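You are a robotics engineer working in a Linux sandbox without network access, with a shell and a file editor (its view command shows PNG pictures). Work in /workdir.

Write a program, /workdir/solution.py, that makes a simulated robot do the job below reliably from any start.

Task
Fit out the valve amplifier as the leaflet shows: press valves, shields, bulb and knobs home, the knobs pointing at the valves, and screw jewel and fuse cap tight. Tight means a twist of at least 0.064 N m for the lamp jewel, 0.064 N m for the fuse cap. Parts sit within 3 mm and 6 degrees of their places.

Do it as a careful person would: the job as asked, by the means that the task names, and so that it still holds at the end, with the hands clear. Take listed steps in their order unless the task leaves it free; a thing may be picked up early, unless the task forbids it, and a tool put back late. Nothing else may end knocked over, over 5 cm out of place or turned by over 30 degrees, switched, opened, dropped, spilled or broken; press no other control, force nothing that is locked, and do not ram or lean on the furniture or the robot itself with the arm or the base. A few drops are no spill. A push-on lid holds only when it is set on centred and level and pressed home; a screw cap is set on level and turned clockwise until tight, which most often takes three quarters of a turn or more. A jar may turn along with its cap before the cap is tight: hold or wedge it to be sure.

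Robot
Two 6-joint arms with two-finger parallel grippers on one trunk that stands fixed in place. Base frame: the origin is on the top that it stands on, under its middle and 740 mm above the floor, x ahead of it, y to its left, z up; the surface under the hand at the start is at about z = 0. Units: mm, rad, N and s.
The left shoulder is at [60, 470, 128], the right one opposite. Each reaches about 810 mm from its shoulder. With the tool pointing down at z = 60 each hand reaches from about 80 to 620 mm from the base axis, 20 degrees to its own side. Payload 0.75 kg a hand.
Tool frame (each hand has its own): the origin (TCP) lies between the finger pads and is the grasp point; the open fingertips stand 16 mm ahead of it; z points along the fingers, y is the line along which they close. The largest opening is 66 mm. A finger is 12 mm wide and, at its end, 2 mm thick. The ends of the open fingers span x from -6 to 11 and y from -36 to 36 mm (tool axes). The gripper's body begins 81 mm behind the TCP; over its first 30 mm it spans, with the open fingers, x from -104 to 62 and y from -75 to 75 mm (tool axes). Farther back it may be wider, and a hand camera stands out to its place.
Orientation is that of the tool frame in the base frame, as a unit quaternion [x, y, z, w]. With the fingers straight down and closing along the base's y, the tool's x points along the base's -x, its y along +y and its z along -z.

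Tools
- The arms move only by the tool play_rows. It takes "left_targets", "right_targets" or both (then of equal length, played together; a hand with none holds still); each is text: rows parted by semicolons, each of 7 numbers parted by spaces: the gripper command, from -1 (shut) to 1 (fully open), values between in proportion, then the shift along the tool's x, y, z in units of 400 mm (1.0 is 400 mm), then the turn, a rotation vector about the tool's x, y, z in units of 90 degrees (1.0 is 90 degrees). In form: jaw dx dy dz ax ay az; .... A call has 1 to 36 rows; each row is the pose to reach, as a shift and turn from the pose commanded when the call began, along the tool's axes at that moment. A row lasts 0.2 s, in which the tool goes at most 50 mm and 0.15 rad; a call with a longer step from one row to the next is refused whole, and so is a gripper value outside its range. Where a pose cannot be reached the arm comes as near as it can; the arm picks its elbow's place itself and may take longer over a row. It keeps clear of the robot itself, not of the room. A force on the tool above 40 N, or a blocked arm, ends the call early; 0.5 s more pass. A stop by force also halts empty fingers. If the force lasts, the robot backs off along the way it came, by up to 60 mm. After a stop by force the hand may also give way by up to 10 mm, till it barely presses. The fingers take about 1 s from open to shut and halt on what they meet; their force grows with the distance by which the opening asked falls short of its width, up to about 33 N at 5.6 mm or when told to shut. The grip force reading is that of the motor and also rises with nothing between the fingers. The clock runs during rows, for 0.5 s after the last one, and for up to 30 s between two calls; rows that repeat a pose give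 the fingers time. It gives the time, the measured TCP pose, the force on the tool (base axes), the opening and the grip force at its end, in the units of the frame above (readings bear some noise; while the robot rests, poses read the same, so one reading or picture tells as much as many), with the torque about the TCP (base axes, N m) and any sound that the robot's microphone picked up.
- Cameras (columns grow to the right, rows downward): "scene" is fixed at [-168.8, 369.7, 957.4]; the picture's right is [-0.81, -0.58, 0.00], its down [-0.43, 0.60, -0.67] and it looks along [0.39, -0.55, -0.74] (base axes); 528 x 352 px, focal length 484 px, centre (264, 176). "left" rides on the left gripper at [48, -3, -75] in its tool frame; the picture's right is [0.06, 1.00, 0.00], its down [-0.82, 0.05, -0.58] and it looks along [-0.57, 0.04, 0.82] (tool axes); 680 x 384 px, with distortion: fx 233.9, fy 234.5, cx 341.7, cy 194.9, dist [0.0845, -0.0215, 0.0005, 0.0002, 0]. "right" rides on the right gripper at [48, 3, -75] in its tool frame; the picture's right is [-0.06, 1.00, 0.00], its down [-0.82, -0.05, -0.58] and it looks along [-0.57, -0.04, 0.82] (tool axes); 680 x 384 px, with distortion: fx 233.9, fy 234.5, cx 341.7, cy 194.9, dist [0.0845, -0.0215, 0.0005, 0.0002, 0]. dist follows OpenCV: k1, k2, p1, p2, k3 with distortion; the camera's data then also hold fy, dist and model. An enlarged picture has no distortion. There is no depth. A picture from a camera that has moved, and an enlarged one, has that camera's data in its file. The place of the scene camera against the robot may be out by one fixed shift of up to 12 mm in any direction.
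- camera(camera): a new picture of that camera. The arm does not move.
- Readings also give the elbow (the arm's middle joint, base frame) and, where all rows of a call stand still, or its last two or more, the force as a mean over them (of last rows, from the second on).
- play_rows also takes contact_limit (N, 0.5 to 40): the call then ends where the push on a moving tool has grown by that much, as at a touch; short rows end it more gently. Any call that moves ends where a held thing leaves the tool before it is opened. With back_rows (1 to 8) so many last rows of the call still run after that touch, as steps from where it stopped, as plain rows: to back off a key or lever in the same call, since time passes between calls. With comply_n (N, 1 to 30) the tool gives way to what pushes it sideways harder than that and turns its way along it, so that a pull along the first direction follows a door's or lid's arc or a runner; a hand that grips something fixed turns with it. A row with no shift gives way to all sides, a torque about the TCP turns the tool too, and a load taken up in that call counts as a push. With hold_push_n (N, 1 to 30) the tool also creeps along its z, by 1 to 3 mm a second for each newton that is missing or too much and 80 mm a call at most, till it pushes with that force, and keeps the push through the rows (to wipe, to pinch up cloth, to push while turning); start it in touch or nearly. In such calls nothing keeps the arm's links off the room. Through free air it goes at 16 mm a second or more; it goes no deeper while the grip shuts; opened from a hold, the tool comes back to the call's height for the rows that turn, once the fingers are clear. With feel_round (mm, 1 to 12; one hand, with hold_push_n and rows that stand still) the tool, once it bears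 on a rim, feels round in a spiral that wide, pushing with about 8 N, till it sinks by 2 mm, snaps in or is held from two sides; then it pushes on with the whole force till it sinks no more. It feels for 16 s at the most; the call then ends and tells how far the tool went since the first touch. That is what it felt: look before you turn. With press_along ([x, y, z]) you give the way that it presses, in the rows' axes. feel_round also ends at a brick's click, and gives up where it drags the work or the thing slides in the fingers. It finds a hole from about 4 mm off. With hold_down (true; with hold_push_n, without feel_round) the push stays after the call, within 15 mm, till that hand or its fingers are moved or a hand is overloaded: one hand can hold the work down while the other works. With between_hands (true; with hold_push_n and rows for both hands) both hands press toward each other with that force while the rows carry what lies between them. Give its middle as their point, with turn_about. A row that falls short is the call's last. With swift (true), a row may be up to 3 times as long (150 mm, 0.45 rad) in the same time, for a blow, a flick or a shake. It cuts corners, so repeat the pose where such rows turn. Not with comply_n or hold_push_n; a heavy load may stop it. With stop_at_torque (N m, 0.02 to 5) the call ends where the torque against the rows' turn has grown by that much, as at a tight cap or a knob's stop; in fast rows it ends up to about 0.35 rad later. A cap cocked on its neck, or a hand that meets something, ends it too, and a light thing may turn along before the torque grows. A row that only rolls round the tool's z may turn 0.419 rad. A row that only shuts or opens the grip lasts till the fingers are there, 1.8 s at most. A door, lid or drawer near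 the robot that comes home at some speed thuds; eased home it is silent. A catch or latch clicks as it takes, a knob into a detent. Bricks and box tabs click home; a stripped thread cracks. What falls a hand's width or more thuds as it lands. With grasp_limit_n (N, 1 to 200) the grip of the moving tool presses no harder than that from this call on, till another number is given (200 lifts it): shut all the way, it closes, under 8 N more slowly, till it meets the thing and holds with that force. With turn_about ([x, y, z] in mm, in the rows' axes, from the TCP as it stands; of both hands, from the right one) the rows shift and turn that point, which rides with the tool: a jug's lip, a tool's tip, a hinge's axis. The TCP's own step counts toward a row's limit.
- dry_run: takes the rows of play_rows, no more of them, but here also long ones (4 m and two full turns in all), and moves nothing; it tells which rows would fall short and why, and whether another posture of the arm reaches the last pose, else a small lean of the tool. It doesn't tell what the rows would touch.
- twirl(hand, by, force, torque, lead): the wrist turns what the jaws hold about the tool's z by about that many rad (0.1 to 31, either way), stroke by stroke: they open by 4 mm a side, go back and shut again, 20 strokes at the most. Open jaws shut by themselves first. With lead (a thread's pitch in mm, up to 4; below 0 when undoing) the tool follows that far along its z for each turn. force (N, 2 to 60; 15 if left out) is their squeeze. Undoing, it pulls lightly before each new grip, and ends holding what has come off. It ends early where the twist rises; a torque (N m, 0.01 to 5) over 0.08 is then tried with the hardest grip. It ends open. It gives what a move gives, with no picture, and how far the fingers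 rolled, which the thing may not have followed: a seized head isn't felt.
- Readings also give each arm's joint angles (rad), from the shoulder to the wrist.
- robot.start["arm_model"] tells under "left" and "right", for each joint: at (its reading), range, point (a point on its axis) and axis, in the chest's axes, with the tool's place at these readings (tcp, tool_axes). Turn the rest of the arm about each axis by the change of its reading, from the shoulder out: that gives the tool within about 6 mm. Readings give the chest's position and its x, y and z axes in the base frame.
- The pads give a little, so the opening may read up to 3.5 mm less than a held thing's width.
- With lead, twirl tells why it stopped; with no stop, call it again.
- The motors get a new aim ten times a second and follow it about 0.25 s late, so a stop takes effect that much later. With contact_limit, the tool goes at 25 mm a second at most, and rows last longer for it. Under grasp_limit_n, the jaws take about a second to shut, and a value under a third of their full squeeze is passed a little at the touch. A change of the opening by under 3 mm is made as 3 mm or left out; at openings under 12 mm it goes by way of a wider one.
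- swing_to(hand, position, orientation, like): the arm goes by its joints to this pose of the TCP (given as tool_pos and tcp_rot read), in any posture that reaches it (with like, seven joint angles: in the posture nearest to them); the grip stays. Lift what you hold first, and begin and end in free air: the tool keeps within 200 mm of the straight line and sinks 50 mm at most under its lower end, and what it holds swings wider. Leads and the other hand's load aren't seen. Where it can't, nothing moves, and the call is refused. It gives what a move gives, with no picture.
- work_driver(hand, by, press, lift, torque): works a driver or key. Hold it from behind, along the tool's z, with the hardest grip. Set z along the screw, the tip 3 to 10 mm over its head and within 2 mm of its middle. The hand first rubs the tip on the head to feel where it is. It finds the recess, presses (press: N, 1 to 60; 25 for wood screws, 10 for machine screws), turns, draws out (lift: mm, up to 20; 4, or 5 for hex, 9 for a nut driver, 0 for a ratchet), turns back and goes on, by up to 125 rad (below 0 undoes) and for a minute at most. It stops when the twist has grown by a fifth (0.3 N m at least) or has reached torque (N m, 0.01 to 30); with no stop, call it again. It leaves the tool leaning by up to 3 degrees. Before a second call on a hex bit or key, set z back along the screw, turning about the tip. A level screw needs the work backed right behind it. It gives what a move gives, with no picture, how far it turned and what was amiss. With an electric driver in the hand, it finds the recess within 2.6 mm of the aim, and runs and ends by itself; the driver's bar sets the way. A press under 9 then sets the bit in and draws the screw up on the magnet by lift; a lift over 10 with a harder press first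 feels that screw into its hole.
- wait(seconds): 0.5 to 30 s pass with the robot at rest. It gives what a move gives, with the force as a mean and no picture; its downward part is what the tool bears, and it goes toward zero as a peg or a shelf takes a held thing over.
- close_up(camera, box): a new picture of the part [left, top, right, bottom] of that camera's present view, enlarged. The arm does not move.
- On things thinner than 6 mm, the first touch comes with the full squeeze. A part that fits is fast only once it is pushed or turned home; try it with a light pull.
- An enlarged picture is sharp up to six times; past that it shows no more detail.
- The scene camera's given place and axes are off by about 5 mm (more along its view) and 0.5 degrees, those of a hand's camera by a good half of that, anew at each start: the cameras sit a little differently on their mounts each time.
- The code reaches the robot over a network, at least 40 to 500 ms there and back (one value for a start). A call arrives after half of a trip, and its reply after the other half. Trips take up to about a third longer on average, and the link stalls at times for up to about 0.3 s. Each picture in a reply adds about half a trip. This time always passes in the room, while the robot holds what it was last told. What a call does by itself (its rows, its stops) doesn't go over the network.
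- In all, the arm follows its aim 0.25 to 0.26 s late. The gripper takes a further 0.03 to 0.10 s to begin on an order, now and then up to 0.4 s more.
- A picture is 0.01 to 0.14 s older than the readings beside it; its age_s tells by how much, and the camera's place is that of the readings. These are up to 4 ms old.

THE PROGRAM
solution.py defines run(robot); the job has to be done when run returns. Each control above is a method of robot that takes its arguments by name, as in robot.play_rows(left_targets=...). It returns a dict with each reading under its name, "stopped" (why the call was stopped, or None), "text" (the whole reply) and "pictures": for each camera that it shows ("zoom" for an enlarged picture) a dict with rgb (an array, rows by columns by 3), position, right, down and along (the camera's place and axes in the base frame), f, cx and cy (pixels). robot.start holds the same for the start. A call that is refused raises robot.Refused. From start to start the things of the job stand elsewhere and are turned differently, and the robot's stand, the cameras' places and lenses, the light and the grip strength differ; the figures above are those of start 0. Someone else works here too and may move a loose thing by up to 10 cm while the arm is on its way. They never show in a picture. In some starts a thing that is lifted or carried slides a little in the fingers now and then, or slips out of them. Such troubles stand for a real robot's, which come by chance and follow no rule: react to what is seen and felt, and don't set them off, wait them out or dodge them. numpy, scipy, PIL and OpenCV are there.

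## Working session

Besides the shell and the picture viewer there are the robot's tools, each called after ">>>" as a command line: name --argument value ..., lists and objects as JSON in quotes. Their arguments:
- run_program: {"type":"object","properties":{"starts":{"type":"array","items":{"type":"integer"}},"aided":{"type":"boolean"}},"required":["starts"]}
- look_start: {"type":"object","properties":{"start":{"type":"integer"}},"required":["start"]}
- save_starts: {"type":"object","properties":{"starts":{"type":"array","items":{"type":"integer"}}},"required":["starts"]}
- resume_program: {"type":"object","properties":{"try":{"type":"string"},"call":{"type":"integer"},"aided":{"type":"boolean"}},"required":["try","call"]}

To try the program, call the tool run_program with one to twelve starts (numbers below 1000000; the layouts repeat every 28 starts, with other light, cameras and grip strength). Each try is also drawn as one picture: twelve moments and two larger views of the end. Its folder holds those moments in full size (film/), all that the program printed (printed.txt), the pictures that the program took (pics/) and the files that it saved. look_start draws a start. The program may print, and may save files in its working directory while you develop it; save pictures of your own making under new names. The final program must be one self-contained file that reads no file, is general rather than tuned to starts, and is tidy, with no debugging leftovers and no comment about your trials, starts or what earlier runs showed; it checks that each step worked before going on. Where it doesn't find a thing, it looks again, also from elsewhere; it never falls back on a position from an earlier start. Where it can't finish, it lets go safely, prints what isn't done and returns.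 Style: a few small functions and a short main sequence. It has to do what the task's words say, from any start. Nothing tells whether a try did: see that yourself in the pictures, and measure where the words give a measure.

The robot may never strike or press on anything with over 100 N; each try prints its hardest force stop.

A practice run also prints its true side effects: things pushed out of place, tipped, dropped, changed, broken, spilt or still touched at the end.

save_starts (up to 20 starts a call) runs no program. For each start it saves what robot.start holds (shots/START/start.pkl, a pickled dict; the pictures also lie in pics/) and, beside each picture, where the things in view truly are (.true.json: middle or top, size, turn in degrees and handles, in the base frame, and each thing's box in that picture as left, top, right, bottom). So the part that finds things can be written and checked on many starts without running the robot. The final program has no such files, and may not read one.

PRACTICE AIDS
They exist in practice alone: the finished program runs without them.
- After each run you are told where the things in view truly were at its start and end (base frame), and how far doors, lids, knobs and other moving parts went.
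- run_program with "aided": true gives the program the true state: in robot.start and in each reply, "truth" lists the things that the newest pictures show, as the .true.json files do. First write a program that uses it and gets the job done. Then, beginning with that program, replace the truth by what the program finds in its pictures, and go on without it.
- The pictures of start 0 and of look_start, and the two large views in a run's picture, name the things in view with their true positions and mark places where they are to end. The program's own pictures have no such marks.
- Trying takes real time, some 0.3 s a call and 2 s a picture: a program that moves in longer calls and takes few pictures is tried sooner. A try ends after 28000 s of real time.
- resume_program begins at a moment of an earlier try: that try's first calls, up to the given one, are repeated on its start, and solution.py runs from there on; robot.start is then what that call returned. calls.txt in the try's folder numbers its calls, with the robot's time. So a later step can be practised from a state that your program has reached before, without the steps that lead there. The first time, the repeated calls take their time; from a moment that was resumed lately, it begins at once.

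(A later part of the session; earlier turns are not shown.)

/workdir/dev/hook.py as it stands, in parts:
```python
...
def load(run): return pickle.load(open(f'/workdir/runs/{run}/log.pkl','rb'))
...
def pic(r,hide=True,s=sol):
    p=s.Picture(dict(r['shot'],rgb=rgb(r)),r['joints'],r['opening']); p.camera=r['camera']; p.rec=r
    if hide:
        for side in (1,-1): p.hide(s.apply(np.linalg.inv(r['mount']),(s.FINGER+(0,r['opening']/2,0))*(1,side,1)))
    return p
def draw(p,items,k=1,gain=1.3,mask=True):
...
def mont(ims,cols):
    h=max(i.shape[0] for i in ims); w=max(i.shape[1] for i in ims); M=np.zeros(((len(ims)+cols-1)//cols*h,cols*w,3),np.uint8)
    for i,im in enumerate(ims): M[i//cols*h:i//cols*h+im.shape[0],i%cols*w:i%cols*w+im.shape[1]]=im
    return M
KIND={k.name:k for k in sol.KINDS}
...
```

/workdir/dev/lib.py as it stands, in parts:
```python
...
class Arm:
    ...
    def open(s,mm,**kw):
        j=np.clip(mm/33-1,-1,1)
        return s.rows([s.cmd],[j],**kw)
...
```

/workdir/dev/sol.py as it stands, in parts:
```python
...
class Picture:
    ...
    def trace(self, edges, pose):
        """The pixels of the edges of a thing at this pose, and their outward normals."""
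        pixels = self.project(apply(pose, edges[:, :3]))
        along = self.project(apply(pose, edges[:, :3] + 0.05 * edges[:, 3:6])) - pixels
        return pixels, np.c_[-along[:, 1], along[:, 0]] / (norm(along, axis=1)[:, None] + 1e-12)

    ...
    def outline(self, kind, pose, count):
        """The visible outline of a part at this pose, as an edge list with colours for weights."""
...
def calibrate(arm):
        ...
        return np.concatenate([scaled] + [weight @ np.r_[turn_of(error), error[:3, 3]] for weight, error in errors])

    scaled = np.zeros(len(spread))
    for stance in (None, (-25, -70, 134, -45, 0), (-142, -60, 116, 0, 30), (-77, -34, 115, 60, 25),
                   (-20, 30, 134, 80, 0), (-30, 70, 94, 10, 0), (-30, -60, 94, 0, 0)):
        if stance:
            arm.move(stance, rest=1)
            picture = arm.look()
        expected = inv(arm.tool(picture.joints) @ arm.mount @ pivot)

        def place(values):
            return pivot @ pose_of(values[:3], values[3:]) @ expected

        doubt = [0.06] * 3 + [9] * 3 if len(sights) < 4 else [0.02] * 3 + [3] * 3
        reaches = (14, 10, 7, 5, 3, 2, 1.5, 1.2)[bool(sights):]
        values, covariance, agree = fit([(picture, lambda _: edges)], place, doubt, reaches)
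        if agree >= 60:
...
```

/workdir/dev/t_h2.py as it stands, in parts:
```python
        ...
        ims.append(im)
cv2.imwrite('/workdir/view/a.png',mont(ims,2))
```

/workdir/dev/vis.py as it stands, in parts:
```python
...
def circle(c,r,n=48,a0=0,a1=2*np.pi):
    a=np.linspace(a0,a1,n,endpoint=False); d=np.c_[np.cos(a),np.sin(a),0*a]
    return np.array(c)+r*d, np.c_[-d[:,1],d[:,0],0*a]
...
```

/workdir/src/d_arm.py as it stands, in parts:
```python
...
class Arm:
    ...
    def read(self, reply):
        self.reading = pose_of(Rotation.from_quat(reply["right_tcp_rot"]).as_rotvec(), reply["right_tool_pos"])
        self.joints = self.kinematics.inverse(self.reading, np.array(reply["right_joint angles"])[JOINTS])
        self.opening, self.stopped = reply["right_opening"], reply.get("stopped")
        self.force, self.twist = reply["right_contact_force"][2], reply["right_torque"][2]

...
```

>>> run_program --starts '[1,3,7,12,14,17]' --aided true

```text
start 1: the program ran to its end; ended at 947 s after 664 calls; force stops 0; side effects: none; picture: runs/027_start1/film.png
truly, at the start (base frame, mm): glass fuse middle [356.0, -399.0, 24.0], turned -81.0 degrees; small valve middle [293.0, -27.0, 43.0], turned -87.0 degrees; valve shield middle [256.0, -469.0, 40.0], turned -81.0 degrees; small valve middle [378.0, -22.0, 43.0], turned -87.0 degrees; valve shield middle [335.0, -457.0, 40.0], turned -81.0 degrees; small valve middle [463.0, -17.0, 43.0], turned -87.0 degrees; valve shield middle [414.0, -444.0, 40.0], turned -81.0 degrees; power valve middle [290.0, 27.0, 49.0], turned -87.0 degrees; power valve middle [374.0, 32.0, 49.0], turned -87.0 degrees; rectifier valve middle [459.0, 37.0, 57.0], turned -87.0 degrees; pilot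 bulb middle [237.0, -417.0, 21.0], turned -81.0 degrees; lamp jewel middle [297.0, -408.0, 20.0], turned -81.0 degrees; fuse cap middle [415.0, -389.0, 17.0], turned -81.0 degrees; pointer knob middle [175.0, -103.0, 8.0], turned -64.0 degrees; pointer knob middle [165.0, -207.0, 8.0], turned -124.0 degrees; pointer knob middle [271.0, -174.0, 8.0], turned -105.0 degrees
truly, at the end (base frame, mm): valve shield middle [378.0, -176.0, 83.0], turned -38.0 degrees; valve shield middle [378.0, -130.0, 83.0], turned -38.0 degrees; small valve middle [378.0, -176.0, 82.0], turned -86.0 degrees; valve shield middle [378.0, -84.0, 83.0], turned -40.0 degrees; power valve middle [378.0, -280.0, 94.0], turned -96.0 degrees; power valve middle [378.0, -228.0, 94.0], turned -106.0 degrees; rectifier valve middle [378.0, -334.0, 102.0], turned -107.0 degrees; lamp jewel middle [322.0, -301.0, 73.0], turned -61.0 degrees; fuse cap middle [322.0, -343.0, 77.0], turned -108.0 degrees; pointer knob middle [325.0, -126.0, 61.0], turned -90.0 degrees; pointer knob middle [325.0, -258.0, 61.0], turned -90.0 degrees; pointer knob middle [325.0, -82.0, 61.0], turned -90.0 degrees; pointer knob middle [325.0, -170.0, 61.0], turned -90.0 degrees; pointer knob middle [325.0, -214.0, 61.0], turned -90.0 degrees; spares board middle [332.0, -430.0, 10.0], turned -81.0 degrees; valve block middle [376.0, 6.0, 10.0], turned -87.0 degrees

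start 3: the program ran to its end; ended at 675 s after 502 calls; force stops 0; side effects: none; picture: runs/027_start3/film.png
truly, at the start (base frame, mm): glass fuse middle [355.0, -412.0, 24.0], turned -72.0 degrees; small valve middle [265.0, 6.0, 43.0], turned -85.0 degrees; valve shield middle [266.0, -497.0, 40.0], turned -72.0 degrees; small valve middle [349.0, 14.0, 43.0], turned -85.0 degrees; valve shield middle [343.0, -472.0, 40.0], turned -72.0 degrees; small valve middle [434.0, 22.0, 43.0], turned -85.0 degrees; valve shield middle [419.0, -448.0, 40.0], turned -72.0 degrees; power valve middle [260.0, 60.0, 49.0], turned -85.0 degrees; power valve middle [344.0, 68.0, 49.0], turned -85.0 degrees; rectifier valve middle [429.0, 75.0, 57.0], turned -85.0 degrees; pilot bulb middle [241.0, -448.0, 21.0], turned -72.0 degrees; lamp jewel middle [298.0, -430.0, 20.0], turned -72.0 degrees; fuse cap middle [412.0, -394.0, 17.0], turned -72.0 degrees; pointer knob middle [280.0, -183.0, 8.0], turned -57.0 degrees; pointer knob middle [214.0, -159.0, 8.0], turned -103.0 degrees; pointer knob middle [193.0, -200.0, 8.0], turned -87.0 degrees
truly, at the end (base frame, mm): glass fuse middle [323.0, -343.0, 66.0], turned -52.0 degrees; small valve middle [265.0, 6.0, 43.0], turned -85.0 degrees; valve shield middle [378.0, -176.0, 83.0], turned -6.0 degrees; valve shield middle [378.0, -130.0, 83.0], turned -22.0 degrees; small valve middle [378.0, -175.0, 82.0], turned -94.0 degrees; valve shield middle [378.0, -84.0, 83.0], turned -25.0 degrees; power valve middle [378.0, -280.0, 94.0], turned -104.0 degrees; power valve middle [378.0, -228.0, 94.0], turned -105.0 degrees; rectifier valve middle [378.0, -334.0, 102.0], turned -115.0 degrees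; lamp jewel middle [322.0, -301.0, 73.0], turned -52.0 degrees; fuse cap middle [412.0, -394.0, 17.0], turned -72.0 degrees; pointer knob middle [249.0, -228.0, 8.0], turned -85.0 degrees; pointer knob middle [214.0, -159.0, 8.0], turned -103.0 degrees; pointer knob middle [193.0, -200.0, 8.0], turned -87.0 degrees; pointer knob middle [325.0, -214.0, 61.0], turned -89.0 degrees; pointer knob middle [208.0, -260.0, 8.0], turned -129.0 degrees
0 it is not where it was seen
12 it is not where it was seen
13 it is not where it was seen
14 it is not where it was seen
15 it is not where it was seen
17 it is not where it was seen

start 7: the program ran to its end; ended at 1171 s after 670 calls; force stops 0; side effects: none; picture: runs/027_start7/film.png
truly, at the start (base frame, mm): glass fuse middle [495.0, -413.0, 24.0], turned -79.0 degrees; small valve middle [251.0, 0.0, 43.0], turned -86.0 degrees; valve shield middle [397.0, -487.0, 40.0], turned -79.0 degrees; small valve middle [335.0, 6.0, 43.0], turned -86.0 degrees; valve shield middle [476.0, -472.0, 40.0], turned -79.0 degrees; small valve middle [420.0, 11.0, 43.0], turned -86.0 degrees; valve shield middle [554.0, -457.0, 40.0], turned -79.0 degrees; power valve middle [247.0, 54.0, 49.0], turned -86.0 degrees; power valve middle [332.0, 59.0, 49.0], turned -86.0 degrees; rectifier valve middle [417.0, 65.0, 57.0], turned -86.0 degrees; pilot bulb middle [377.0, -436.0, 21.0], turned -79.0 degrees; lamp jewel middle [436.0, -424.0, 20.0], turned -79.0 degrees; fuse cap middle [554.0, -402.0, 17.0], turned -79.0 degrees; pointer knob middle [200.0, -68.0, 8.0], turned -42.0 degrees; pointer knob middle [284.0, -163.0, 8.0], turned -131.0 degrees; pointer knob middle [211.0, -193.0, 8.0], turned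 -83.0 degrees
truly, at the end (base frame, mm): valve shield middle [378.0, -130.0, 83.0], turned -40.0 degrees; small valve middle [378.0, -84.0, 82.0], turned -116.0 degrees; valve shield middle [378.0, -84.0, 83.0], turned -39.0 degrees; small valve middle [378.0, -130.0, 82.0], turned -98.0 degrees; valve shield middle [378.0, -176.0, 83.0], turned -39.0 degrees; power valve middle [378.0, -280.0, 94.0], turned -95.0 degrees; power valve middle [378.0, -228.0, 94.0], turned -111.0 degrees; rectifier valve middle [376.0, -335.0, 103.0], turned -116.0 degrees; lamp jewel middle [322.0, -301.0, 73.0], turned -67.0 degrees; fuse cap middle [322.0, -343.0, 77.0], turned -60.0 degrees; pointer knob middle [325.0, -258.0, 62.0], turned -89.0 degrees; pointer knob middle [325.0, -82.0, 61.0], turned -88.0 degrees; pointer knob middle [325.0, -126.0, 61.0], turned -90.0 degrees; pointer knob middle [325.0, -170.0, 61.0], turned -89.0 degrees; pointer knob middle [325.0, -214.0, 61.0], turned -89.0 degrees; valve block middle [334.0, 34.0, 10.0], turned -86.0 degrees

start 12: the program ran to its end; ended at 1045 s after 702 calls; force stops 0; side effects: none; picture: runs/027_start12/film.png
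truly, at the start (base frame, mm): glass fuse middle [374.0, -435.0, 24.0], turned -96.0 degrees; small valve middle [210.0, 18.0, 43.0], turned -89.0 degrees; valve shield middle [259.0, -477.0, 40.0], turned -96.0 degrees; small valve middle [295.0, 20.0, 43.0], turned -89.0 degrees; valve shield middle [338.0, -485.0, 40.0], turned -96.0 degrees; small valve middle [380.0, 23.0, 43.0], turned -89.0 degrees; valve shield middle [418.0, -493.0, 40.0], turned -96.0 degrees; power valve middle [208.0, 72.0, 49.0], turned -89.0 degrees; power valve middle [293.0, 74.0, 49.0], turned -89.0 degrees; rectifier valve middle [378.0, 77.0, 57.0], turned -89.0 degrees; pilot bulb middle [255.0, -422.0, 21.0], turned -96.0 degrees; lamp jewel middle [314.0, -428.0, 20.0], turned -96.0 degrees; fuse cap middle [434.0, -441.0, 17.0], turned -96.0 degrees; pointer knob middle [161.0, -194.0, 8.0], turned -96.0 degrees; pointer knob middle [287.0, -166.0, 8.0], turned -141.0 degrees; pointer knob middle [206.0, -127.0, 8.0], turned -109.0 degrees
truly, at the end (base frame, mm): glass fuse middle [322.0, -342.0, 66.0], turned -116.0 degrees; valve shield middle [378.0, -176.0, 83.0], turned -42.0 degrees; valve shield middle [378.0, -84.0, 83.0], turned -43.0 degrees; small valve middle [378.0, -84.0, 82.0], turned -99.0 degrees; valve shield middle [378.0, -130.0, 83.0], turned -42.0 degrees; power valve middle [378.0, -280.0, 94.0], turned -108.0 degrees; power valve middle [378.0, -228.0, 94.0], turned -119.0 degrees; rectifier valve middle [377.0, -334.0, 102.0], turned -119.0 degrees; lamp jewel middle [322.0, -301.0, 73.0], turned -76.0 degrees; fuse cap middle [391.0, -468.0, 17.0], turned -102.0 degrees; pointer knob middle [325.0, -258.0, 61.0], turned -90.0 degrees; pointer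 knob middle [261.0, -31.0, 8.0], turned -37.0 degrees; pointer knob middle [325.0, -126.0, 61.0], turned -90.0 degrees; pointer knob middle [325.0, -170.0, 61.0], turned -92.0 degrees; pointer knob middle [325.0, -214.0, 61.0], turned -89.0 degrees; brace rest middle [198.0, 448.0, 4.0], turned -90.0 degrees
12 it is not where it was seen
13 FAIL;

start 14: the program ran to its end; ended at 1234 s after 738 calls; force stops 1, the hardest at 41 N; side effects: none; picture: runs/027_start14/film.png
truly, at the start (base frame, mm): glass fuse middle [364.0, -438.0, 24.0], turned -80.0 degrees; small valve middle [253.0, -19.0, 43.0], turned -81.0 degrees; valve shield middle [265.0, -510.0, 40.0], turned -80.0 degrees; small valve middle [337.0, -6.0, 43.0], turned -81.0 degrees; valve shield middle [344.0, -497.0, 40.0], turned -80.0 degrees; small valve middle [421.0, 8.0, 43.0], turned -81.0 degrees; valve shield middle [423.0, -483.0, 40.0], turned -80.0 degrees; power valve middle [245.0, 34.0, 49.0], turned -81.0 degrees; power valve middle [329.0, 48.0, 49.0], turned -81.0 degrees; rectifier valve middle [412.0, 61.0, 57.0], turned -81.0 degrees; lamp jewel middle [305.0, -449.0, 20.0], turned -80.0 degrees; fuse cap middle [423.0, -428.0, 17.0], turned -80.0 degrees; pointer knob middle [188.0, -86.0, 8.0], turned -73.0 degrees; pointer knob middle [287.0, -207.0, 8.0], turned -142.0 degrees; pointer knob middle [202.0, -218.0, 8.0], turned -78.0 degrees; pointer knob middle [249.0, -272.0, 8.0], turned -59.0 degrees
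truly, at the end (base frame, mm): valve shield middle [378.0, -176.0, 83.0], turned -20.0 degrees; valve shield middle [378.0, -130.0, 83.0], turned -19.0 degrees; valve shield middle [378.0, -84.0, 83.0], turned -39.0 degrees; power valve middle [378.0, -280.0, 94.0], turned -91.0 degrees; power valve middle [378.0, -228.0, 94.0], turned -97.0 degrees; rectifier valve middle [377.0, -334.0, 102.0], turned -110.0 degrees; pilot bulb middle [338.0, -298.0, 55.0], turned 40.0 degrees; lamp jewel middle [322.0, -301.0, 73.0], turned -53.0 degrees; fuse cap middle [322.0, -343.0, 77.0], turned -64.0 degrees; pointer knob middle [325.0, -126.0, 61.0], turned -90.0 degrees; pointer knob middle [325.0, -82.0, 61.0], turned -92.0 degrees; pointer knob middle [325.0, -214.0, 61.0], turned -90.0 degrees; pointer knob middle [325.0, -170.0, 61.0], turned -89.0 degrees; pointer knob middle [325.0, -258.0, 61.0], turned -90.0 degrees; ukulele leaflet middle [617.0, 440.0, 133.0], turned -90.0 degrees; valve block middle [332.0, 22.0, 10.0], turned -81.0 degrees
9 FAIL;

start 17: the program ran to its end; ended at 959 s after 667 calls; force stops 0; side effects: none; picture: runs/027_start17/film.png
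truly, at the start (base frame, mm): glass fuse middle [377.0, -426.0, 24.0], turned -82.0 degrees; small valve middle [291.0, 15.0, 43.0], turned -90.0 degrees; valve shield middle [275.0, -495.0, 40.0], turned -82.0 degrees; small valve middle [376.0, 15.0, 43.0], turned -90.0 degrees; valve shield middle [355.0, -484.0, 40.0], turned -82.0 degrees; small valve middle [461.0, 16.0, 43.0], turned -90.0 degrees; valve shield middle [434.0, -472.0, 40.0], turned -82.0 degrees; power valve middle [291.0, 69.0, 49.0], turned -90.0 degrees; power valve middle [376.0, 69.0, 49.0], turned -90.0 degrees; rectifier valve middle [461.0, 70.0, 57.0], turned -90.0 degrees; pilot bulb middle [258.0, -443.0, 21.0], turned -82.0 degrees; lamp jewel middle [317.0, -434.0, 20.0], turned -82.0 degrees; fuse cap middle [436.0, -417.0, 17.0], turned -82.0 degrees; pointer knob middle [216.0, -48.0, 8.0], turned -75.0 degrees; pointer knob middle [239.0, -128.0, 8.0], turned -103.0 degrees; pointer knob middle [249.0, -208.0, 8.0], turned -83.0 degrees
truly, at the end (base frame, mm): valve shield middle [378.0, -176.0, 83.0], turned -22.0 degrees; valve shield middle [378.0, -130.0, 83.0], turned -37.0 degrees; small valve middle [378.0, -130.0, 82.0], turned -89.0 degrees; valve shield middle [378.0, -84.0, 83.0], turned -37.0 degrees; power valve middle [378.0, -280.0, 94.0], turned -110.0 degrees; power valve middle [378.0, -228.0, 94.0], turned -110.0 degrees; rectifier valve middle [376.0, -335.0, 103.0], turned -120.0 degrees; lamp jewel middle [322.0, -301.0, 73.0], turned -3.0 degrees; fuse cap middle [322.0, -343.0, 77.0], turned -41.0 degrees; pointer knob middle [326.0, -258.0, 62.0], turned -90.0 degrees; pointer knob middle [325.0, -82.0, 61.0], turned -89.0 degrees; pointer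 knob middle [325.0, -126.0, 61.0], turned -89.0 degrees; pointer knob middle [325.0, -214.0, 61.0], turned -90.0 degrees; pointer knob middle [325.0, -170.0, 61.0], turned -90.0 degrees; ukulele leaflet middle [617.0, 440.0, 133.0], turned -90.0 degrees; spares board middle [353.0, -456.0, 10.0], turned -83.0 degrees
```

```bash
cd /workdir; cat > dev/summ.py <<'E'
import sys,re,glob
for d in sorted(sum([glob.glob('/workdir/runs/'+a+'*') for a in sys.argv[1:]],[])):
    T=open(d+'/trace.txt').read(); out=[]
    for blk in re.split(r'^== ',T,flags=re.M)[1:]:
        i=blk.split()[0]; likes='/'.join(x[2:] for x in re.findall(r'like (-?[\d.]+)',blk))
        P=re.findall(r'press z (\S+).*push (\d+) F \[\s*\S+\s+\S+\s+(\S+)\]',blk); sc=re.findall(r'screw z.*push 2.*T (\S+)',blk)
        o=f"{i}:{likes}"
        if P: o+=f" n{len(P)} z{P[-1][0]} F{max(int(p[2]) for p in P)}"+('' if 'snap' in blk else '-')
        if sc: o+=f" s{len(sc)} T{sc[-1]}"
        if 'STOP' in blk: o+=' STOP'
        if 'TROUBLE' in blk: o+=' TR'
        o+=''.join(' '+h for h in re.findall(r'heard: (.*)',blk) if h!='snap')
        out.append(o)
    print(d.split('/')[-1],' | '.join(out))
E
python dev/summ.py 027; awk '/== 12 /,/== 13 /' runs/027_start7/trace.txt | grep -v 'screw.*push 0' | cut -c1-130 | sed 's/  */ /g'
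```

```text
027_start1 0:66/46 n7 z0.0 F21 | 1:50/47 n8 z0.4 F16 | 2:70/62 n8 z-3.2 F25 | 3:82/87 n14 z-2.0 F20 | 4:80/81 n15 z-1.4 F23 | 5:85/84 n17 z-0.4 F23 | 6:65/43 n11 z0.2 F21 | 7:62/32 n9 z0.3 F21 | 8:74/52 n12 z-0.6 F22 | 9:88/92 n9 z-0.3 F16 | 10:61/77 n5 z12.1 F15- s9 T0.17 | 11:85/81 n11 z-1.6 F8- | 12:61/63 n8 z19.3 F15- s8 T0.29 | 13:87/93/59 n7 z2.4 F22 | 14:86/97/51 n8 z2.1 F21 | 15:88/88/45 n9 z0.2 F20 | 16:85/96/51 n9 z2.5 F22 | 17:84/96/50 n8 z3.6 F22
027_start12 0:73/65 n8 z0.6 F17 | 1:69/56 n8 z0.2 F26 | 2:61/50 n8 z-0.5 F26 | 3:88/00 n14 z2.2 F20 | 4:92/99 n16 z2.3 F22 | 5:80/00 n16 z2.5 F23 | 6:57/47 n10 z-0.6 F25 | 7:56/44 n10 z0.3 F22 | 8:70/50 n12 z-0.4 F24 | 9:92/87 n9 z-0.6 F21 | 10:58/91 n5 z10.4 F13- s9 T0.25 | 11:81/77 n11 z-1.6 F9- | 12:00 TR | 13:88/75/36 n94 z40.2 F35- | 14:85/89/40 n11 z0.9 F20 | 15:91/79/52 n7 z3.3 F24 | 16:86/90/52 n7 z3.7 F21 | 17:87/86/45 n9 z1.4 F12
027_start14 0:64/46 n9 z-0.7 F22 | 1:79/63 n9 z-1.8 F18 | 2:63/53 n8 z-0.1 F17 | 3:00/88 n13 z-1.3 F19 | 4:98/76 n16 z-6.0 F20 | 5:97/78 n16 z-0.0 F20 | 6:64/42 n11 z0.4 F25 | 7:55/31 n11 z-1.9 F25 | 8:65/55 n11 z-0.5 F21 | 9:82/87 n64 z35.9 F32- STOP | 10:52/83 n5 z11.2 F9- s9 T0.27 | 11:85/77 n11 z-2.6 F11- | 12:76/78 n8 z19.9 F14- s10 T0.28 | 13:88/43/50 n9 z2.6 F24 | 14:87/94/40 n10 z0.6 F27 | 15:84/89/49 n7 z3.4 F18 | 16:86/95/46 n7 z2.0 F19 | 17:89/92/46 n10 z1.0 F19
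027_start17 0:74/67 n8 z-0.7 F24 | 1:76/75 n8 z-1.0 F25 | 2:67/65 n7 z1.2 F15 | 3:71/90 n15 z0.1 F22 | 4:98/96 n15 z-0.1 F19 | 5:91/93 n16 z-0.6 F20 | 6:61/52 n10 z0.6 F22 | 7:59/40 n9 z0.4 F18 | 8:63/41 n12 z-0.7 F23 | 9:80/81 n9 z-1.7 F20 | 10:65/83 n5 z11.5 F14- s8 T0.14 | 11:80/80 n11 z-2.0 F8- | 12:75/85 n8 z20.2 F10- s10 T0.19 | 13:85/93/57 n6 z3.3 F20 | 14:86/91/54 n7 z3.0 F24 | 15:85/94/53 n9 z2.2 F20 | 16:81/93/43 n9 z0.6 F15 | 17:85/94/45 n10 z-0.2 F28 pop
027_start3 0:70/21 TR | 1:72/34 n9 z-0.3 F21 | 2:71/70 n8 z0.5 F18 | 3:77/87 n16 z-13.3 F21 | 4:78/83 n14 z0.6 F20 | 5:70/90 n16 z1.2 F20 | 6:62/56 n11 z-0.4 F24 | 7:60/40 n10 z0.1 F25 | 8:68/49 n12 z-1.8 F21 | 9:70/75 n10 z-2.0 F25 | 10:56/76 n5 z12.2 F15- s9 T0.29 | 11:82/77 n11 z-1.6 F10- | 12:58/21 TR | 13:93/01 TR | 14:13 TR | 15:13 TR | 16:98/64/58 n10 z2.8 F24 | 17:13 TR
027_start7 0:66/55 n7 z0.4 F13 | 1:80/48 n7 z-0.2 F11 | 2:53/36 n8 z-0.1 F18 | 3:82/69 n16 z-4.2 F21 | 4:81/66 n16 z-3.2 F22 | 5:93/69 n17 z-3.5 F21 | 6:64/40 n10 z0.2 F26 | 7:59/32 n10 z-1.3 F26 | 8:70/61 n11 z-1.5 F21 | 9:79/85 n10 z-1.3 F24 | 10:53/68 n5 z12.6 F13- s9 T0.21 | 11:83/70 n11 z-1.9 F11- | 12:79/65 n8 z19.8 F11- s8 T0.20 | 13:88/50/46 n9 z-0.3 F25 | 14:85/95/41 n9 z3.3 F21 | 15:94/82/46 n9 z0.7 F15 | 16:89/88/59 n9 z3.7 F16 | 17:87/92/47 n9 z3.0 F23 pop
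== 12 call 453 t 776
fuse cap (-56.1, -133)
 454 take z 128.4 yaw 10 err 2.8 0.9 4.4 0.3 0.8 push 0 F [ 0 0 -3] T 0.01 o 14.0
 455 take z 132.8 yaw 8 err 3.1 -0.4 8.8 0.1 0.7 push 0 F [-5 0 -2] T 0.05 o 14.0
 pic49 take like 0.79 at [ 179.1 -192.4 -44.1] head 0 tilt 0.0
 plan [ 179. -192. -32. 10. 30.] [ -56. -133. 26. 30. 30.] gaps [7, 14]
 458 take z 133.2 yaw 10 err 1.0 0.7 9.2 0.3 0.8 push 0 F [6 1 2] T 0.02 o 31.2
 459 take z 2.4 yaw 10 err 1.7 0.2 6.5 0.1 0.4 push 0 F [1 0 2] T 0.06 o 31.2
 460 take z -12.3 yaw 10 err -0.2 0.1 3.8 0.3 0.4 push 0 F [ 0 -1 2] T 0.01 o 31.2
 pic50 take like 0.65 at [ 178.4 -191.9 -44.2] head 0 tilt 0.0
 462 take z -19.9 yaw 10 err 1.3 0.0 1.3 0.1 0.5 push 0 F [1 0 1] T 0.01 o 31.2
 463 take z -26.2 yaw 10 err 0.1 0.0 0.7 0.3 0.4 push 0 F [0 0 2] T 0.01 o 31.2
 464 take z -31.8 yaw 10 err 1.0 0.2 0.4 0.1 0.5 push 0 F [1 0 2] T 0.00 o 31.2
 466 take z -17.5 yaw 10 err 1.6 0.9 4.7 0.0 1.1 push 0 F [ 1 0 -4] T -0.03 o 17.6
 467 take z 6.3 yaw 10 err 0.8 0.6 3.5 0.1 1.2 push 0 F [ 0 0 -3] T -0.05 o 17.6
 took, opening 17.6 held [10.2 0. 22.2]
 468 hover z 135.5 yaw 10 err 1.1 1.2 11.5 0.3 1.2 push 0 F [ 1 0 -3] T 0.01 o 17.6
 469 hover z 131.2 yaw 30 err 1.2 -1.8 7.2 0.2 0.8 push 0 F [4 2 1] T 0.03 o 17.6
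 470 hover z 70.6 yaw 30 err 1.6 -0.2 5.6 0.2 0.7 push 0 F [-1 1 2] T 0.03 o 17.6
 471 hover z 51.9 yaw 30 err -0.2 -0.3 1.9 0.0 0.8 push 0 F [0 0 2] T 0.01 o 17.6
 seat [ 0. 0. 0. 30. 30.5] tip [10.2 0. 22.2] opening 17.6
 473 press z 43.2 yaw 30 err 0.2 0.7 0.2 0.3 0.8 push 0 F [0 0 3] T 0.02 o 17.6
 474 press z 38.8 yaw 30 err 0.7 0.6 0.8 0.2 0.8 push 0 F [0 0 1] T 0.02 o 17.6
 475 press z 33.1 yaw 30 err 0.1 0.4 0.1 0.4 0.8 push 0 F [0 0 2] T 0.03 o 17.6
 476 press z 30.7 yaw 30 err 0.5 0.7 0.7 0.4 0.8 push 0 F [0 1 3] T 0.03 o 17.6
 477 press z 27.0 yaw 30 err 0.8 0.4 0.0 0.3 0.7 push 0 F [1 1 2] T 0.02 o 17.6
 478 press z 25.0 yaw 30 err 0.3 -0.0 1.0 0.4 0.8 push 0 F [0 0 3] T 0.04 o 17.6
 479 press z 22.4 yaw 30 err 0.5 -0.0 1.4 0.3 0.8 push 0 F [0 0 2] T -0.01 o 17.6
 480 press z 19.8 yaw 30 err -0.3 -0.0 1.8 0.0 1.0 push 0 F [-6 -3 11] T 0.07 o 17.6
 sweep [ 86. -69.]
 481 screw z 19.4 yaw -68 err -0.7 1.2 -0.1 0.6 -0.4 push 2 F [-5 -4 1] T 0.10 o 17.6
 485 screw z 20.9 yaw -69 err 0.1 -0.2 1.8 0.4 -0.2 push 2 F [-7 -4 6] T 0.07 o 18.4
 489 screw z 19.7 yaw -69 err 0.2 -0.1 1.1 0.4 -0.4 push 2 F [-6 -5 4] T 0.12 o 18.0
 493 screw z 19.8 yaw -68 err 0.2 -0.4 1.6 0.6 -0.2 push 2 F [-8 -5 7] T 0.10 o 18.0
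 497 screw z 19.0 yaw -69 err 0.4 -0.5 1.2 0.5 -0.4 push 2 F [-8 -4 7] T 0.09 o 18.0
 501 screw z 19.0 yaw -68 err -0.0 0.3 1.7 0.7 -0.1 push 2 F [-8 -4 7] T 0.09 o 18.0
 505 screw z 17.9 yaw -68 err 0.2 -0.3 1.0 0.6 -0.2 push 2 F [-6 -5 4] T 0.13 o 18.0
 509 screw z 17.1 yaw -68 err 2.7 -7.1 0.7 0.5 0.3 push 2 F [-6 -9 5] T 0.20 o 16.8
 510 letgo z 17.2 yaw -69 err 2.7 -7.1 0.1 0.0 0.2 push 0 F [-3 -7 0] T 0.18 o 16.8
 512 letgo z 47.4 yaw -69 err 2.5 -0.0 -0.1 -0.0 -0.5 push 0 F [-1 0 -3] T 0.08 o 26.8
== 13 call 512 t 934
```

```bash
cd /workdir; cat > dev/show2.py <<'E'
"""show2.py k run:idx,idx ... : fit in green, expected in cyan"""
from hook import *
k=float(sys.argv[1]); ims=[]
for a in sys.argv[2:]:
    run,sel=a.split(':'); L=load(run.replace('s','_start'))
    idx=[i for i,r in enumerate(L) if r['tag']==sel] if not sel[0].isdigit() else [int(x) for x in sel.split(',')]
    for i in idx:
        r=L[i]; p=pic(r); im=draw(p,[(KIND[n],P,t) for n,P,t in r['marks']],mask=False)
        if 'expected' in r and not r['marks']:
            P=np.linalg.inv(p.camera)@r['expected'][1]
            for u,v in p.trace(p.outline(KIND[r['expected'][0]],P,30),P)[0]: cv2.circle(im,(int(u),int(v)),1,(255,255,0),-1)
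        cv2.putText(im,f'{run}:{i}',(5,25),0,.9,(255,255,0),2); ims.append(cv2.resize(im,None,fx=k,fy=k,interpolation=cv2.INTER_AREA))
cv2.imwrite('/workdir/view/a.png',mont(ims,min(len(ims),int(1700/(680*k)))))
E
grep -h "pic\|^==" runs/027_start3/trace.txt | grep -A2 "== \(0\|12\|13\) " | cut -c1-90; awk '/== 9 /,/== 10 /' runs/027_start14/trace.txt | cut -c1-130 | sed 's/  */ /g' | awk 'NR<34 || /STOP/'; for s in 7 17; do grep -B4 -A1 "heard: pop" runs/027_start$s/trace.txt | cut -c1-130 | sed 's/  */ /g'; done; awk '/== 13 /,/== 14 /' runs/027_start12/trace.txt | cut -c1-130 | sed 's/  */ /g' | head -34
```

```text
== 0 call 29 t 68
  pic13 take like 0.70 at [-28.3 224.3 -38.4] head 0 tilt 0.0
  pic14 take like 0.21 at [-28.9 221.5 -38.2] head 0 tilt 0.0
--
== 12 call 435 t 595
  pic48 take like 0.58 at [  32.9 -184.2  -43.8] head 0 tilt 0.0
  pic49 take like 0.21 at [  32.4 -184.   -43.7] head 0 tilt 0.0
== 13 call 446 t 609
  pic50 take like 0.93 at [-100.5   25.9  -50.5] head 33 tilt 0.0
  pic51 take like 0.01 at [-102.1   25.4  -50.6] head 54 tilt 0.0
== 9 call 330 t 521
bulb (-56.1, -91)
 331 take z 130.8 yaw 30 err 1.8 1.6 6.8 0.0 0.8 push 0 F [ 0 1 -2] T -0.02 o 45.2
 332 take z 126.2 yaw 4 err 1.6 2.4 2.2 0.4 0.5 push 0 F [2 1 1] T 0.02 o 45.2
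 pic40 take like 0.82 at [-132.1 -248.9 -43.2] head 0 tilt 0.0
 plan [-132. -249. -23. 0. 10.] [-56. -91. 18. 20. 10.] gaps [30, 7]
 335 take z 125.7 yaw 0 err 1.1 2.2 1.7 0.2 0.2 push 0 F [2 0 2] T 0.01 o 22.0
 336 take z 8.4 yaw 1 err 2.1 2.3 2.6 0.6 0.6 push 0 F [0 0 2] T 0.05 o 22.0
 337 take z -4.8 yaw 0 err 1.0 2.3 1.4 0.2 0.3 push 0 F [0 0 2] T -0.03 o 22.0
 pic41 take like 0.87 at [-133. -248.8 -42.5] head 0 tilt 0.0
 339 take z -9.6 yaw 0 err 0.3 1.4 0.9 0.2 0.3 push 0 F [0 0 2] T 0.01 o 22.0
 340 take z -16.3 yaw 0 err 0.3 1.5 0.5 0.3 0.3 push 0 F [1 0 4] T -0.02 o 22.0
 341 take z -22.5 yaw 0 err 0.4 -0.4 -0.0 0.4 0.3 push 0 F [0 0 3] T 0.02 o 22.0
 343 take z -12.6 yaw 0 err 1.3 -0.1 -0.0 0.0 0.6 push 0 F [ 1 0 -4] T -0.01 o 8.7
 344 take z 13.2 yaw 0 err 1.3 -0.2 0.7 0.3 0.6 push 0 F [ 2 0 -3] T -0.02 o 8.7
 took, opening 8.7 held [ 6.9 0. 31.6]
 345 hover z 126.1 yaw 0 err 2.2 2.0 2.1 0.3 0.7 push 0 F [ 1 0 -2] T 0.01 o 8.7
 346 hover z 129.8 yaw 20 err 1.5 0.7 5.8 0.0 0.9 push 0 F [-2 -3 -2] T -0.03 o 8.7
 347 hover z 51.4 yaw 20 err 2.5 3.0 5.4 0.1 0.6 push 0 F [-1 0 2] T 0.01 o 8.7
 348 hover z 34.1 yaw 20 err 0.2 1.9 3.1 0.3 0.5 push 0 F [0 0 2] T -0.03 o 8.7
 seat [ 0. 0. 0. 20. 10.3] tip [ 6.9 0. 31.6] opening 8.7
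 350 press z 24.6 yaw 20 err -1.1 1.2 0.6 0.3 0.5 push 0 F [1 0 2] T -0.05 o 8.7
 351 press z 19.3 yaw 20 err -0.2 0.5 0.3 0.3 0.5 push 0 F [0 0 2] T 0.00 o 8.7
 352 press z 13.8 yaw 20 err -0.3 -0.9 -0.2 0.4 0.5 push 0 F [1 0 2] T -0.06 o 8.7
 353 press z 10.5 yaw 20 err 0.3 -0.2 -0.5 0.4 0.5 push 0 F [1 0 3] T -0.04 o 8.7
 354 press z 10.2 yaw 20 err 1.8 0.6 2.2 0.4 0.9 push 0 F [-1 0 7] T -0.05 o 8.7
 355 press z 10.0 yaw 20 err 2.6 1.1 2.0 0.5 1.2 push 9 F [-1 0 21] T -0.01 o 8.7
 356 press z 9.7 yaw 20 err 2.5 1.1 1.7 0.2 1.2 push 23 F [ 0 0 26] T 0.02 o 8.7
 357 press z 5.3 yaw 20 err -1.7 -0.7 -2.7 0.3 0.2 push 28 F [-4 -1 26] T 0.03 o 9.1
 358 press z -5.7 yaw 21 err -11.9 -5.2 -10.0 0.6 -2.5 push 28 F [-10 -4 31] T -0.04 o 8.7
 359 press z 44.0 yaw 20 err 2.4 4.3 5.0 0.1 0.6 push 0 F [ 1 0 -2] T 0.00 o 8.7
 360 press z 34.6 yaw 20 err 0.1 3.3 3.6 0.3 0.7 push 0 F [-1 0 2] T -0.02 o 8.7
 362 press z 26.0 yaw 20 err 0.0 0.6 2.0 0.3 0.6 push 0 F [0 1 3] T -0.05 o 8.7
 STOP 373 stopped in row 3 (right hand): the force on the tool passed its limit at 41 N (the readings are from after the stop);
 662 press z 5.1 yaw 1 err -0.4 0.8 1.6 0.3 0.7 push 0 F [0 0 4] T -0.04 o 10.4
 663 press z 4.1 yaw 1 err -0.4 0.8 3.6 0.3 0.7 push 0 F [-3 -3 15] T -0.03 o 10.4
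 664 heard: snap
 664 press z 3.0 yaw 1 err -0.1 0.7 2.5 0.3 0.9 push 17 F [ 0 1 23] T -0.02 o 10.4
 665 heard: pop
 665 letgo z 5.5 yaw 0 err 0.3 0.8 2.5 0.2 0.7 push 0 F [ 0 -2 -3] T 0.01 o 10.4
 659 press z 0.9 yaw 1 err 0.8 -0.2 0.4 0.3 0.5 push 0 F [1 0 4] T 0.00 o 10.3
 660 press z 0.6 yaw 1 err 1.2 0.2 3.1 0.3 0.7 push 0 F [-1 0 15] T 0.01 o 10.3
 661 heard: snap
 661 press z -0.2 yaw 1 err 0.9 -0.1 2.3 0.3 0.8 push 16 F [ 0 0 28] T -0.02 o 10.3
 662 heard: pop
 662 letgo z -0.1 yaw 1 err 1.0 -0.1 0.1 0.3 0.8 push 0 F [ 1 1 -17] T 0.03 o 10.3
== 13 call 457 t 726
knob (-56.1, 128)
 458 take z 128.5 yaw 53 err 1.4 0.9 4.5 0.3 0.7 push 0 F [-3 -4 -2] T -0.01 o 30.2
 pic50 take like 0.88 at [-92.5 46. -51.3] head -51 tilt 0.0
 plan [-93. 46. -41. -11. 30.] [-56. 128. 14. 0. 30.] gaps [4, 8]
 461 take z 129.9 yaw -11 err 1.7 1.6 5.9 0.3 0.2 push 0 F [-1 -4 -1] T 0.06 o 27.0
 462 take z -7.2 yaw -11 err 2.3 1.8 6.1 -0.1 0.3 push 0 F [0 2 2] T -0.10 o 27.0
 463 take z -21.9 yaw -11 err 0.4 1.0 3.4 -0.1 0.3 push 0 F [0 1 3] T -0.09 o 27.0
 pic51 take like 0.75 at [-93.3 45.9 -50.5] head -50 tilt 0.0
 465 take z -28.0 yaw -11 err 0.6 0.3 1.5 -0.1 0.2 push 0 F [0 2 3] T -0.11 o 27.0
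 466 take z -34.7 yaw -11 err -0.1 -0.7 0.2 -0.0 0.2 push 0 F [0 1 2] T -0.10 o 27.0
 467 take z -40.5 yaw -11 err 0.4 0.1 -0.5 -0.1 0.1 push 0 F [0 1 2] T -0.07 o 27.0
 469 take z -30.1 yaw -11 err -1.4 3.2 -0.1 0.3 0.3 push 0 F [-1 -1 -3] T 0.11 o 18.3
 470 take z -6.1 yaw -11 err -1.6 1.7 -1.1 0.2 0.4 push 0 F [ 0 1 -4] T 0.11 o 18.0
 took, opening 18.0 held [ 8.3 0. 20.4]
 471 hover z 128.7 yaw -11 err 1.1 1.5 4.7 0.4 0.1 push 0 F [ 1 0 -3] T 0.06 o 18.0
 472 hover z 128.4 yaw 0 err -0.3 0.3 4.4 0.2 0.5 push 0 F [-2 -5 -1] T -0.11 o 18.0
 473 hover z 53.5 yaw 0 err -0.1 0.9 6.0 0.4 0.1 push 0 F [0 1 2] T -0.07 o 18.0
 474 hover z 35.5 yaw 0 err -0.4 0.2 3.0 0.3 -0.0 push 0 F [0 1 3] T -0.10 o 18.0
 pic52 hover like 0.36 at [-60.2 129.6 36.2] head -33 tilt 0.4
 seat [ 0. 0. -0. 33.2 30.1] tip [10.7 1.1 17.7] opening 18.0
 476 press z 29.6 yaw 33 err 0.5 0.5 4.1 0.3 0.9 push 0 F [ 2 5 -2] T 0.01 o 18.0
 477 press z 20.0 yaw 34 err 0.4 -0.3 -0.5 0.3 0.5 push 0 F [0 1 1] T -0.06 o 18.0
 478 press z 15.9 yaw 34 err 1.0 -0.3 0.4 0.3 0.4 push 0 F [0 0 2] T -0.09 o 18.0
 479 press z 14.1 yaw 34 err 1.4 -0.3 1.6 0.3 0.5 push 0 F [-3 -3 11] T -0.08 o 18.0
 480 press z 13.5 yaw 33 err 1.7 -0.1 1.0 0.0 0.7 push 13 F [-1 -1 20] T -0.04 o 18.0
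 481 press z 13.2 yaw 33 err 2.0 -0.0 0.7 0.2 0.8 push 22 F [ 1 0 23] T 0.02 o 18.0
 482 press z 13.1 yaw 33 err 2.1 -0.0 0.9 0.2 0.8 push 25 F [ 1 0 27] T 0.00 o 18.0
 483 press z 13.0 yaw 33 err 2.3 0.1 0.9 -0.0 0.8 push 29 F [ 2 2 30] T -0.02 o 18.0
 484 press z 48.9 yaw 33 err 1.1 2.1 8.4 0.1 0.8 push 0 F [ 0 1 -4] T 0.02 o 18.0
 485 press z 38.7 yaw 34 err 1.1 1.8 6.2 0.3 0.7 push 0 F [0 1 2] T -0.02 o 18.0
 487 press z 27.2 yaw 33 err -0.5 0.4 1.7 0.2 0.4 push 0 F [1 0 1] T -0.06 o 18.0
 488 press z 22.2 yaw 34 err -0.3 0.6 1.7 0.4 0.4 push 0 F [0 1 1] T -0.08 o 18.0
 489 press z 16.0 yaw 33 err 0.4 -0.1 0.5 0.3 0.4 push 0 F [0 2 3] T -0.08 o 18.0
```

```bash
cd /workdir/dev; python show2.py .8 027s3:14,49,51 027s14:41,42,43 027s12:51,52,49; python - <<'E'
from hook import *
L=load('027_start14')
for i in (41,42,43): print([t for t in L[i]['truth'] if 'bulb' in t['name']])
E
```

```text
[{'name': 'pilot bulb', 'centre': [246.0, -459.0, 21.0], 'size': [10.0, 10.0, 26.0], 'yaw': -80.0, 'tilt': 0, 'foot_top_z': [8.0, 35.0]}]
[{'name': 'pilot bulb', 'centre': [325.0, -298.0, 98.0], 'size': [10.0, 10.0, 26.0], 'yaw': -61.0, 'tilt': 1, 'foot_top_z': [84.0, 111.0]}]
[{'name': 'pilot bulb', 'centre': [327.0, -296.0, 108.0], 'size': [10.0, 10.0, 26.0], 'yaw': -61.0, 'tilt': 60, 'foot_top_z': [96.0, 120.0]}]
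```

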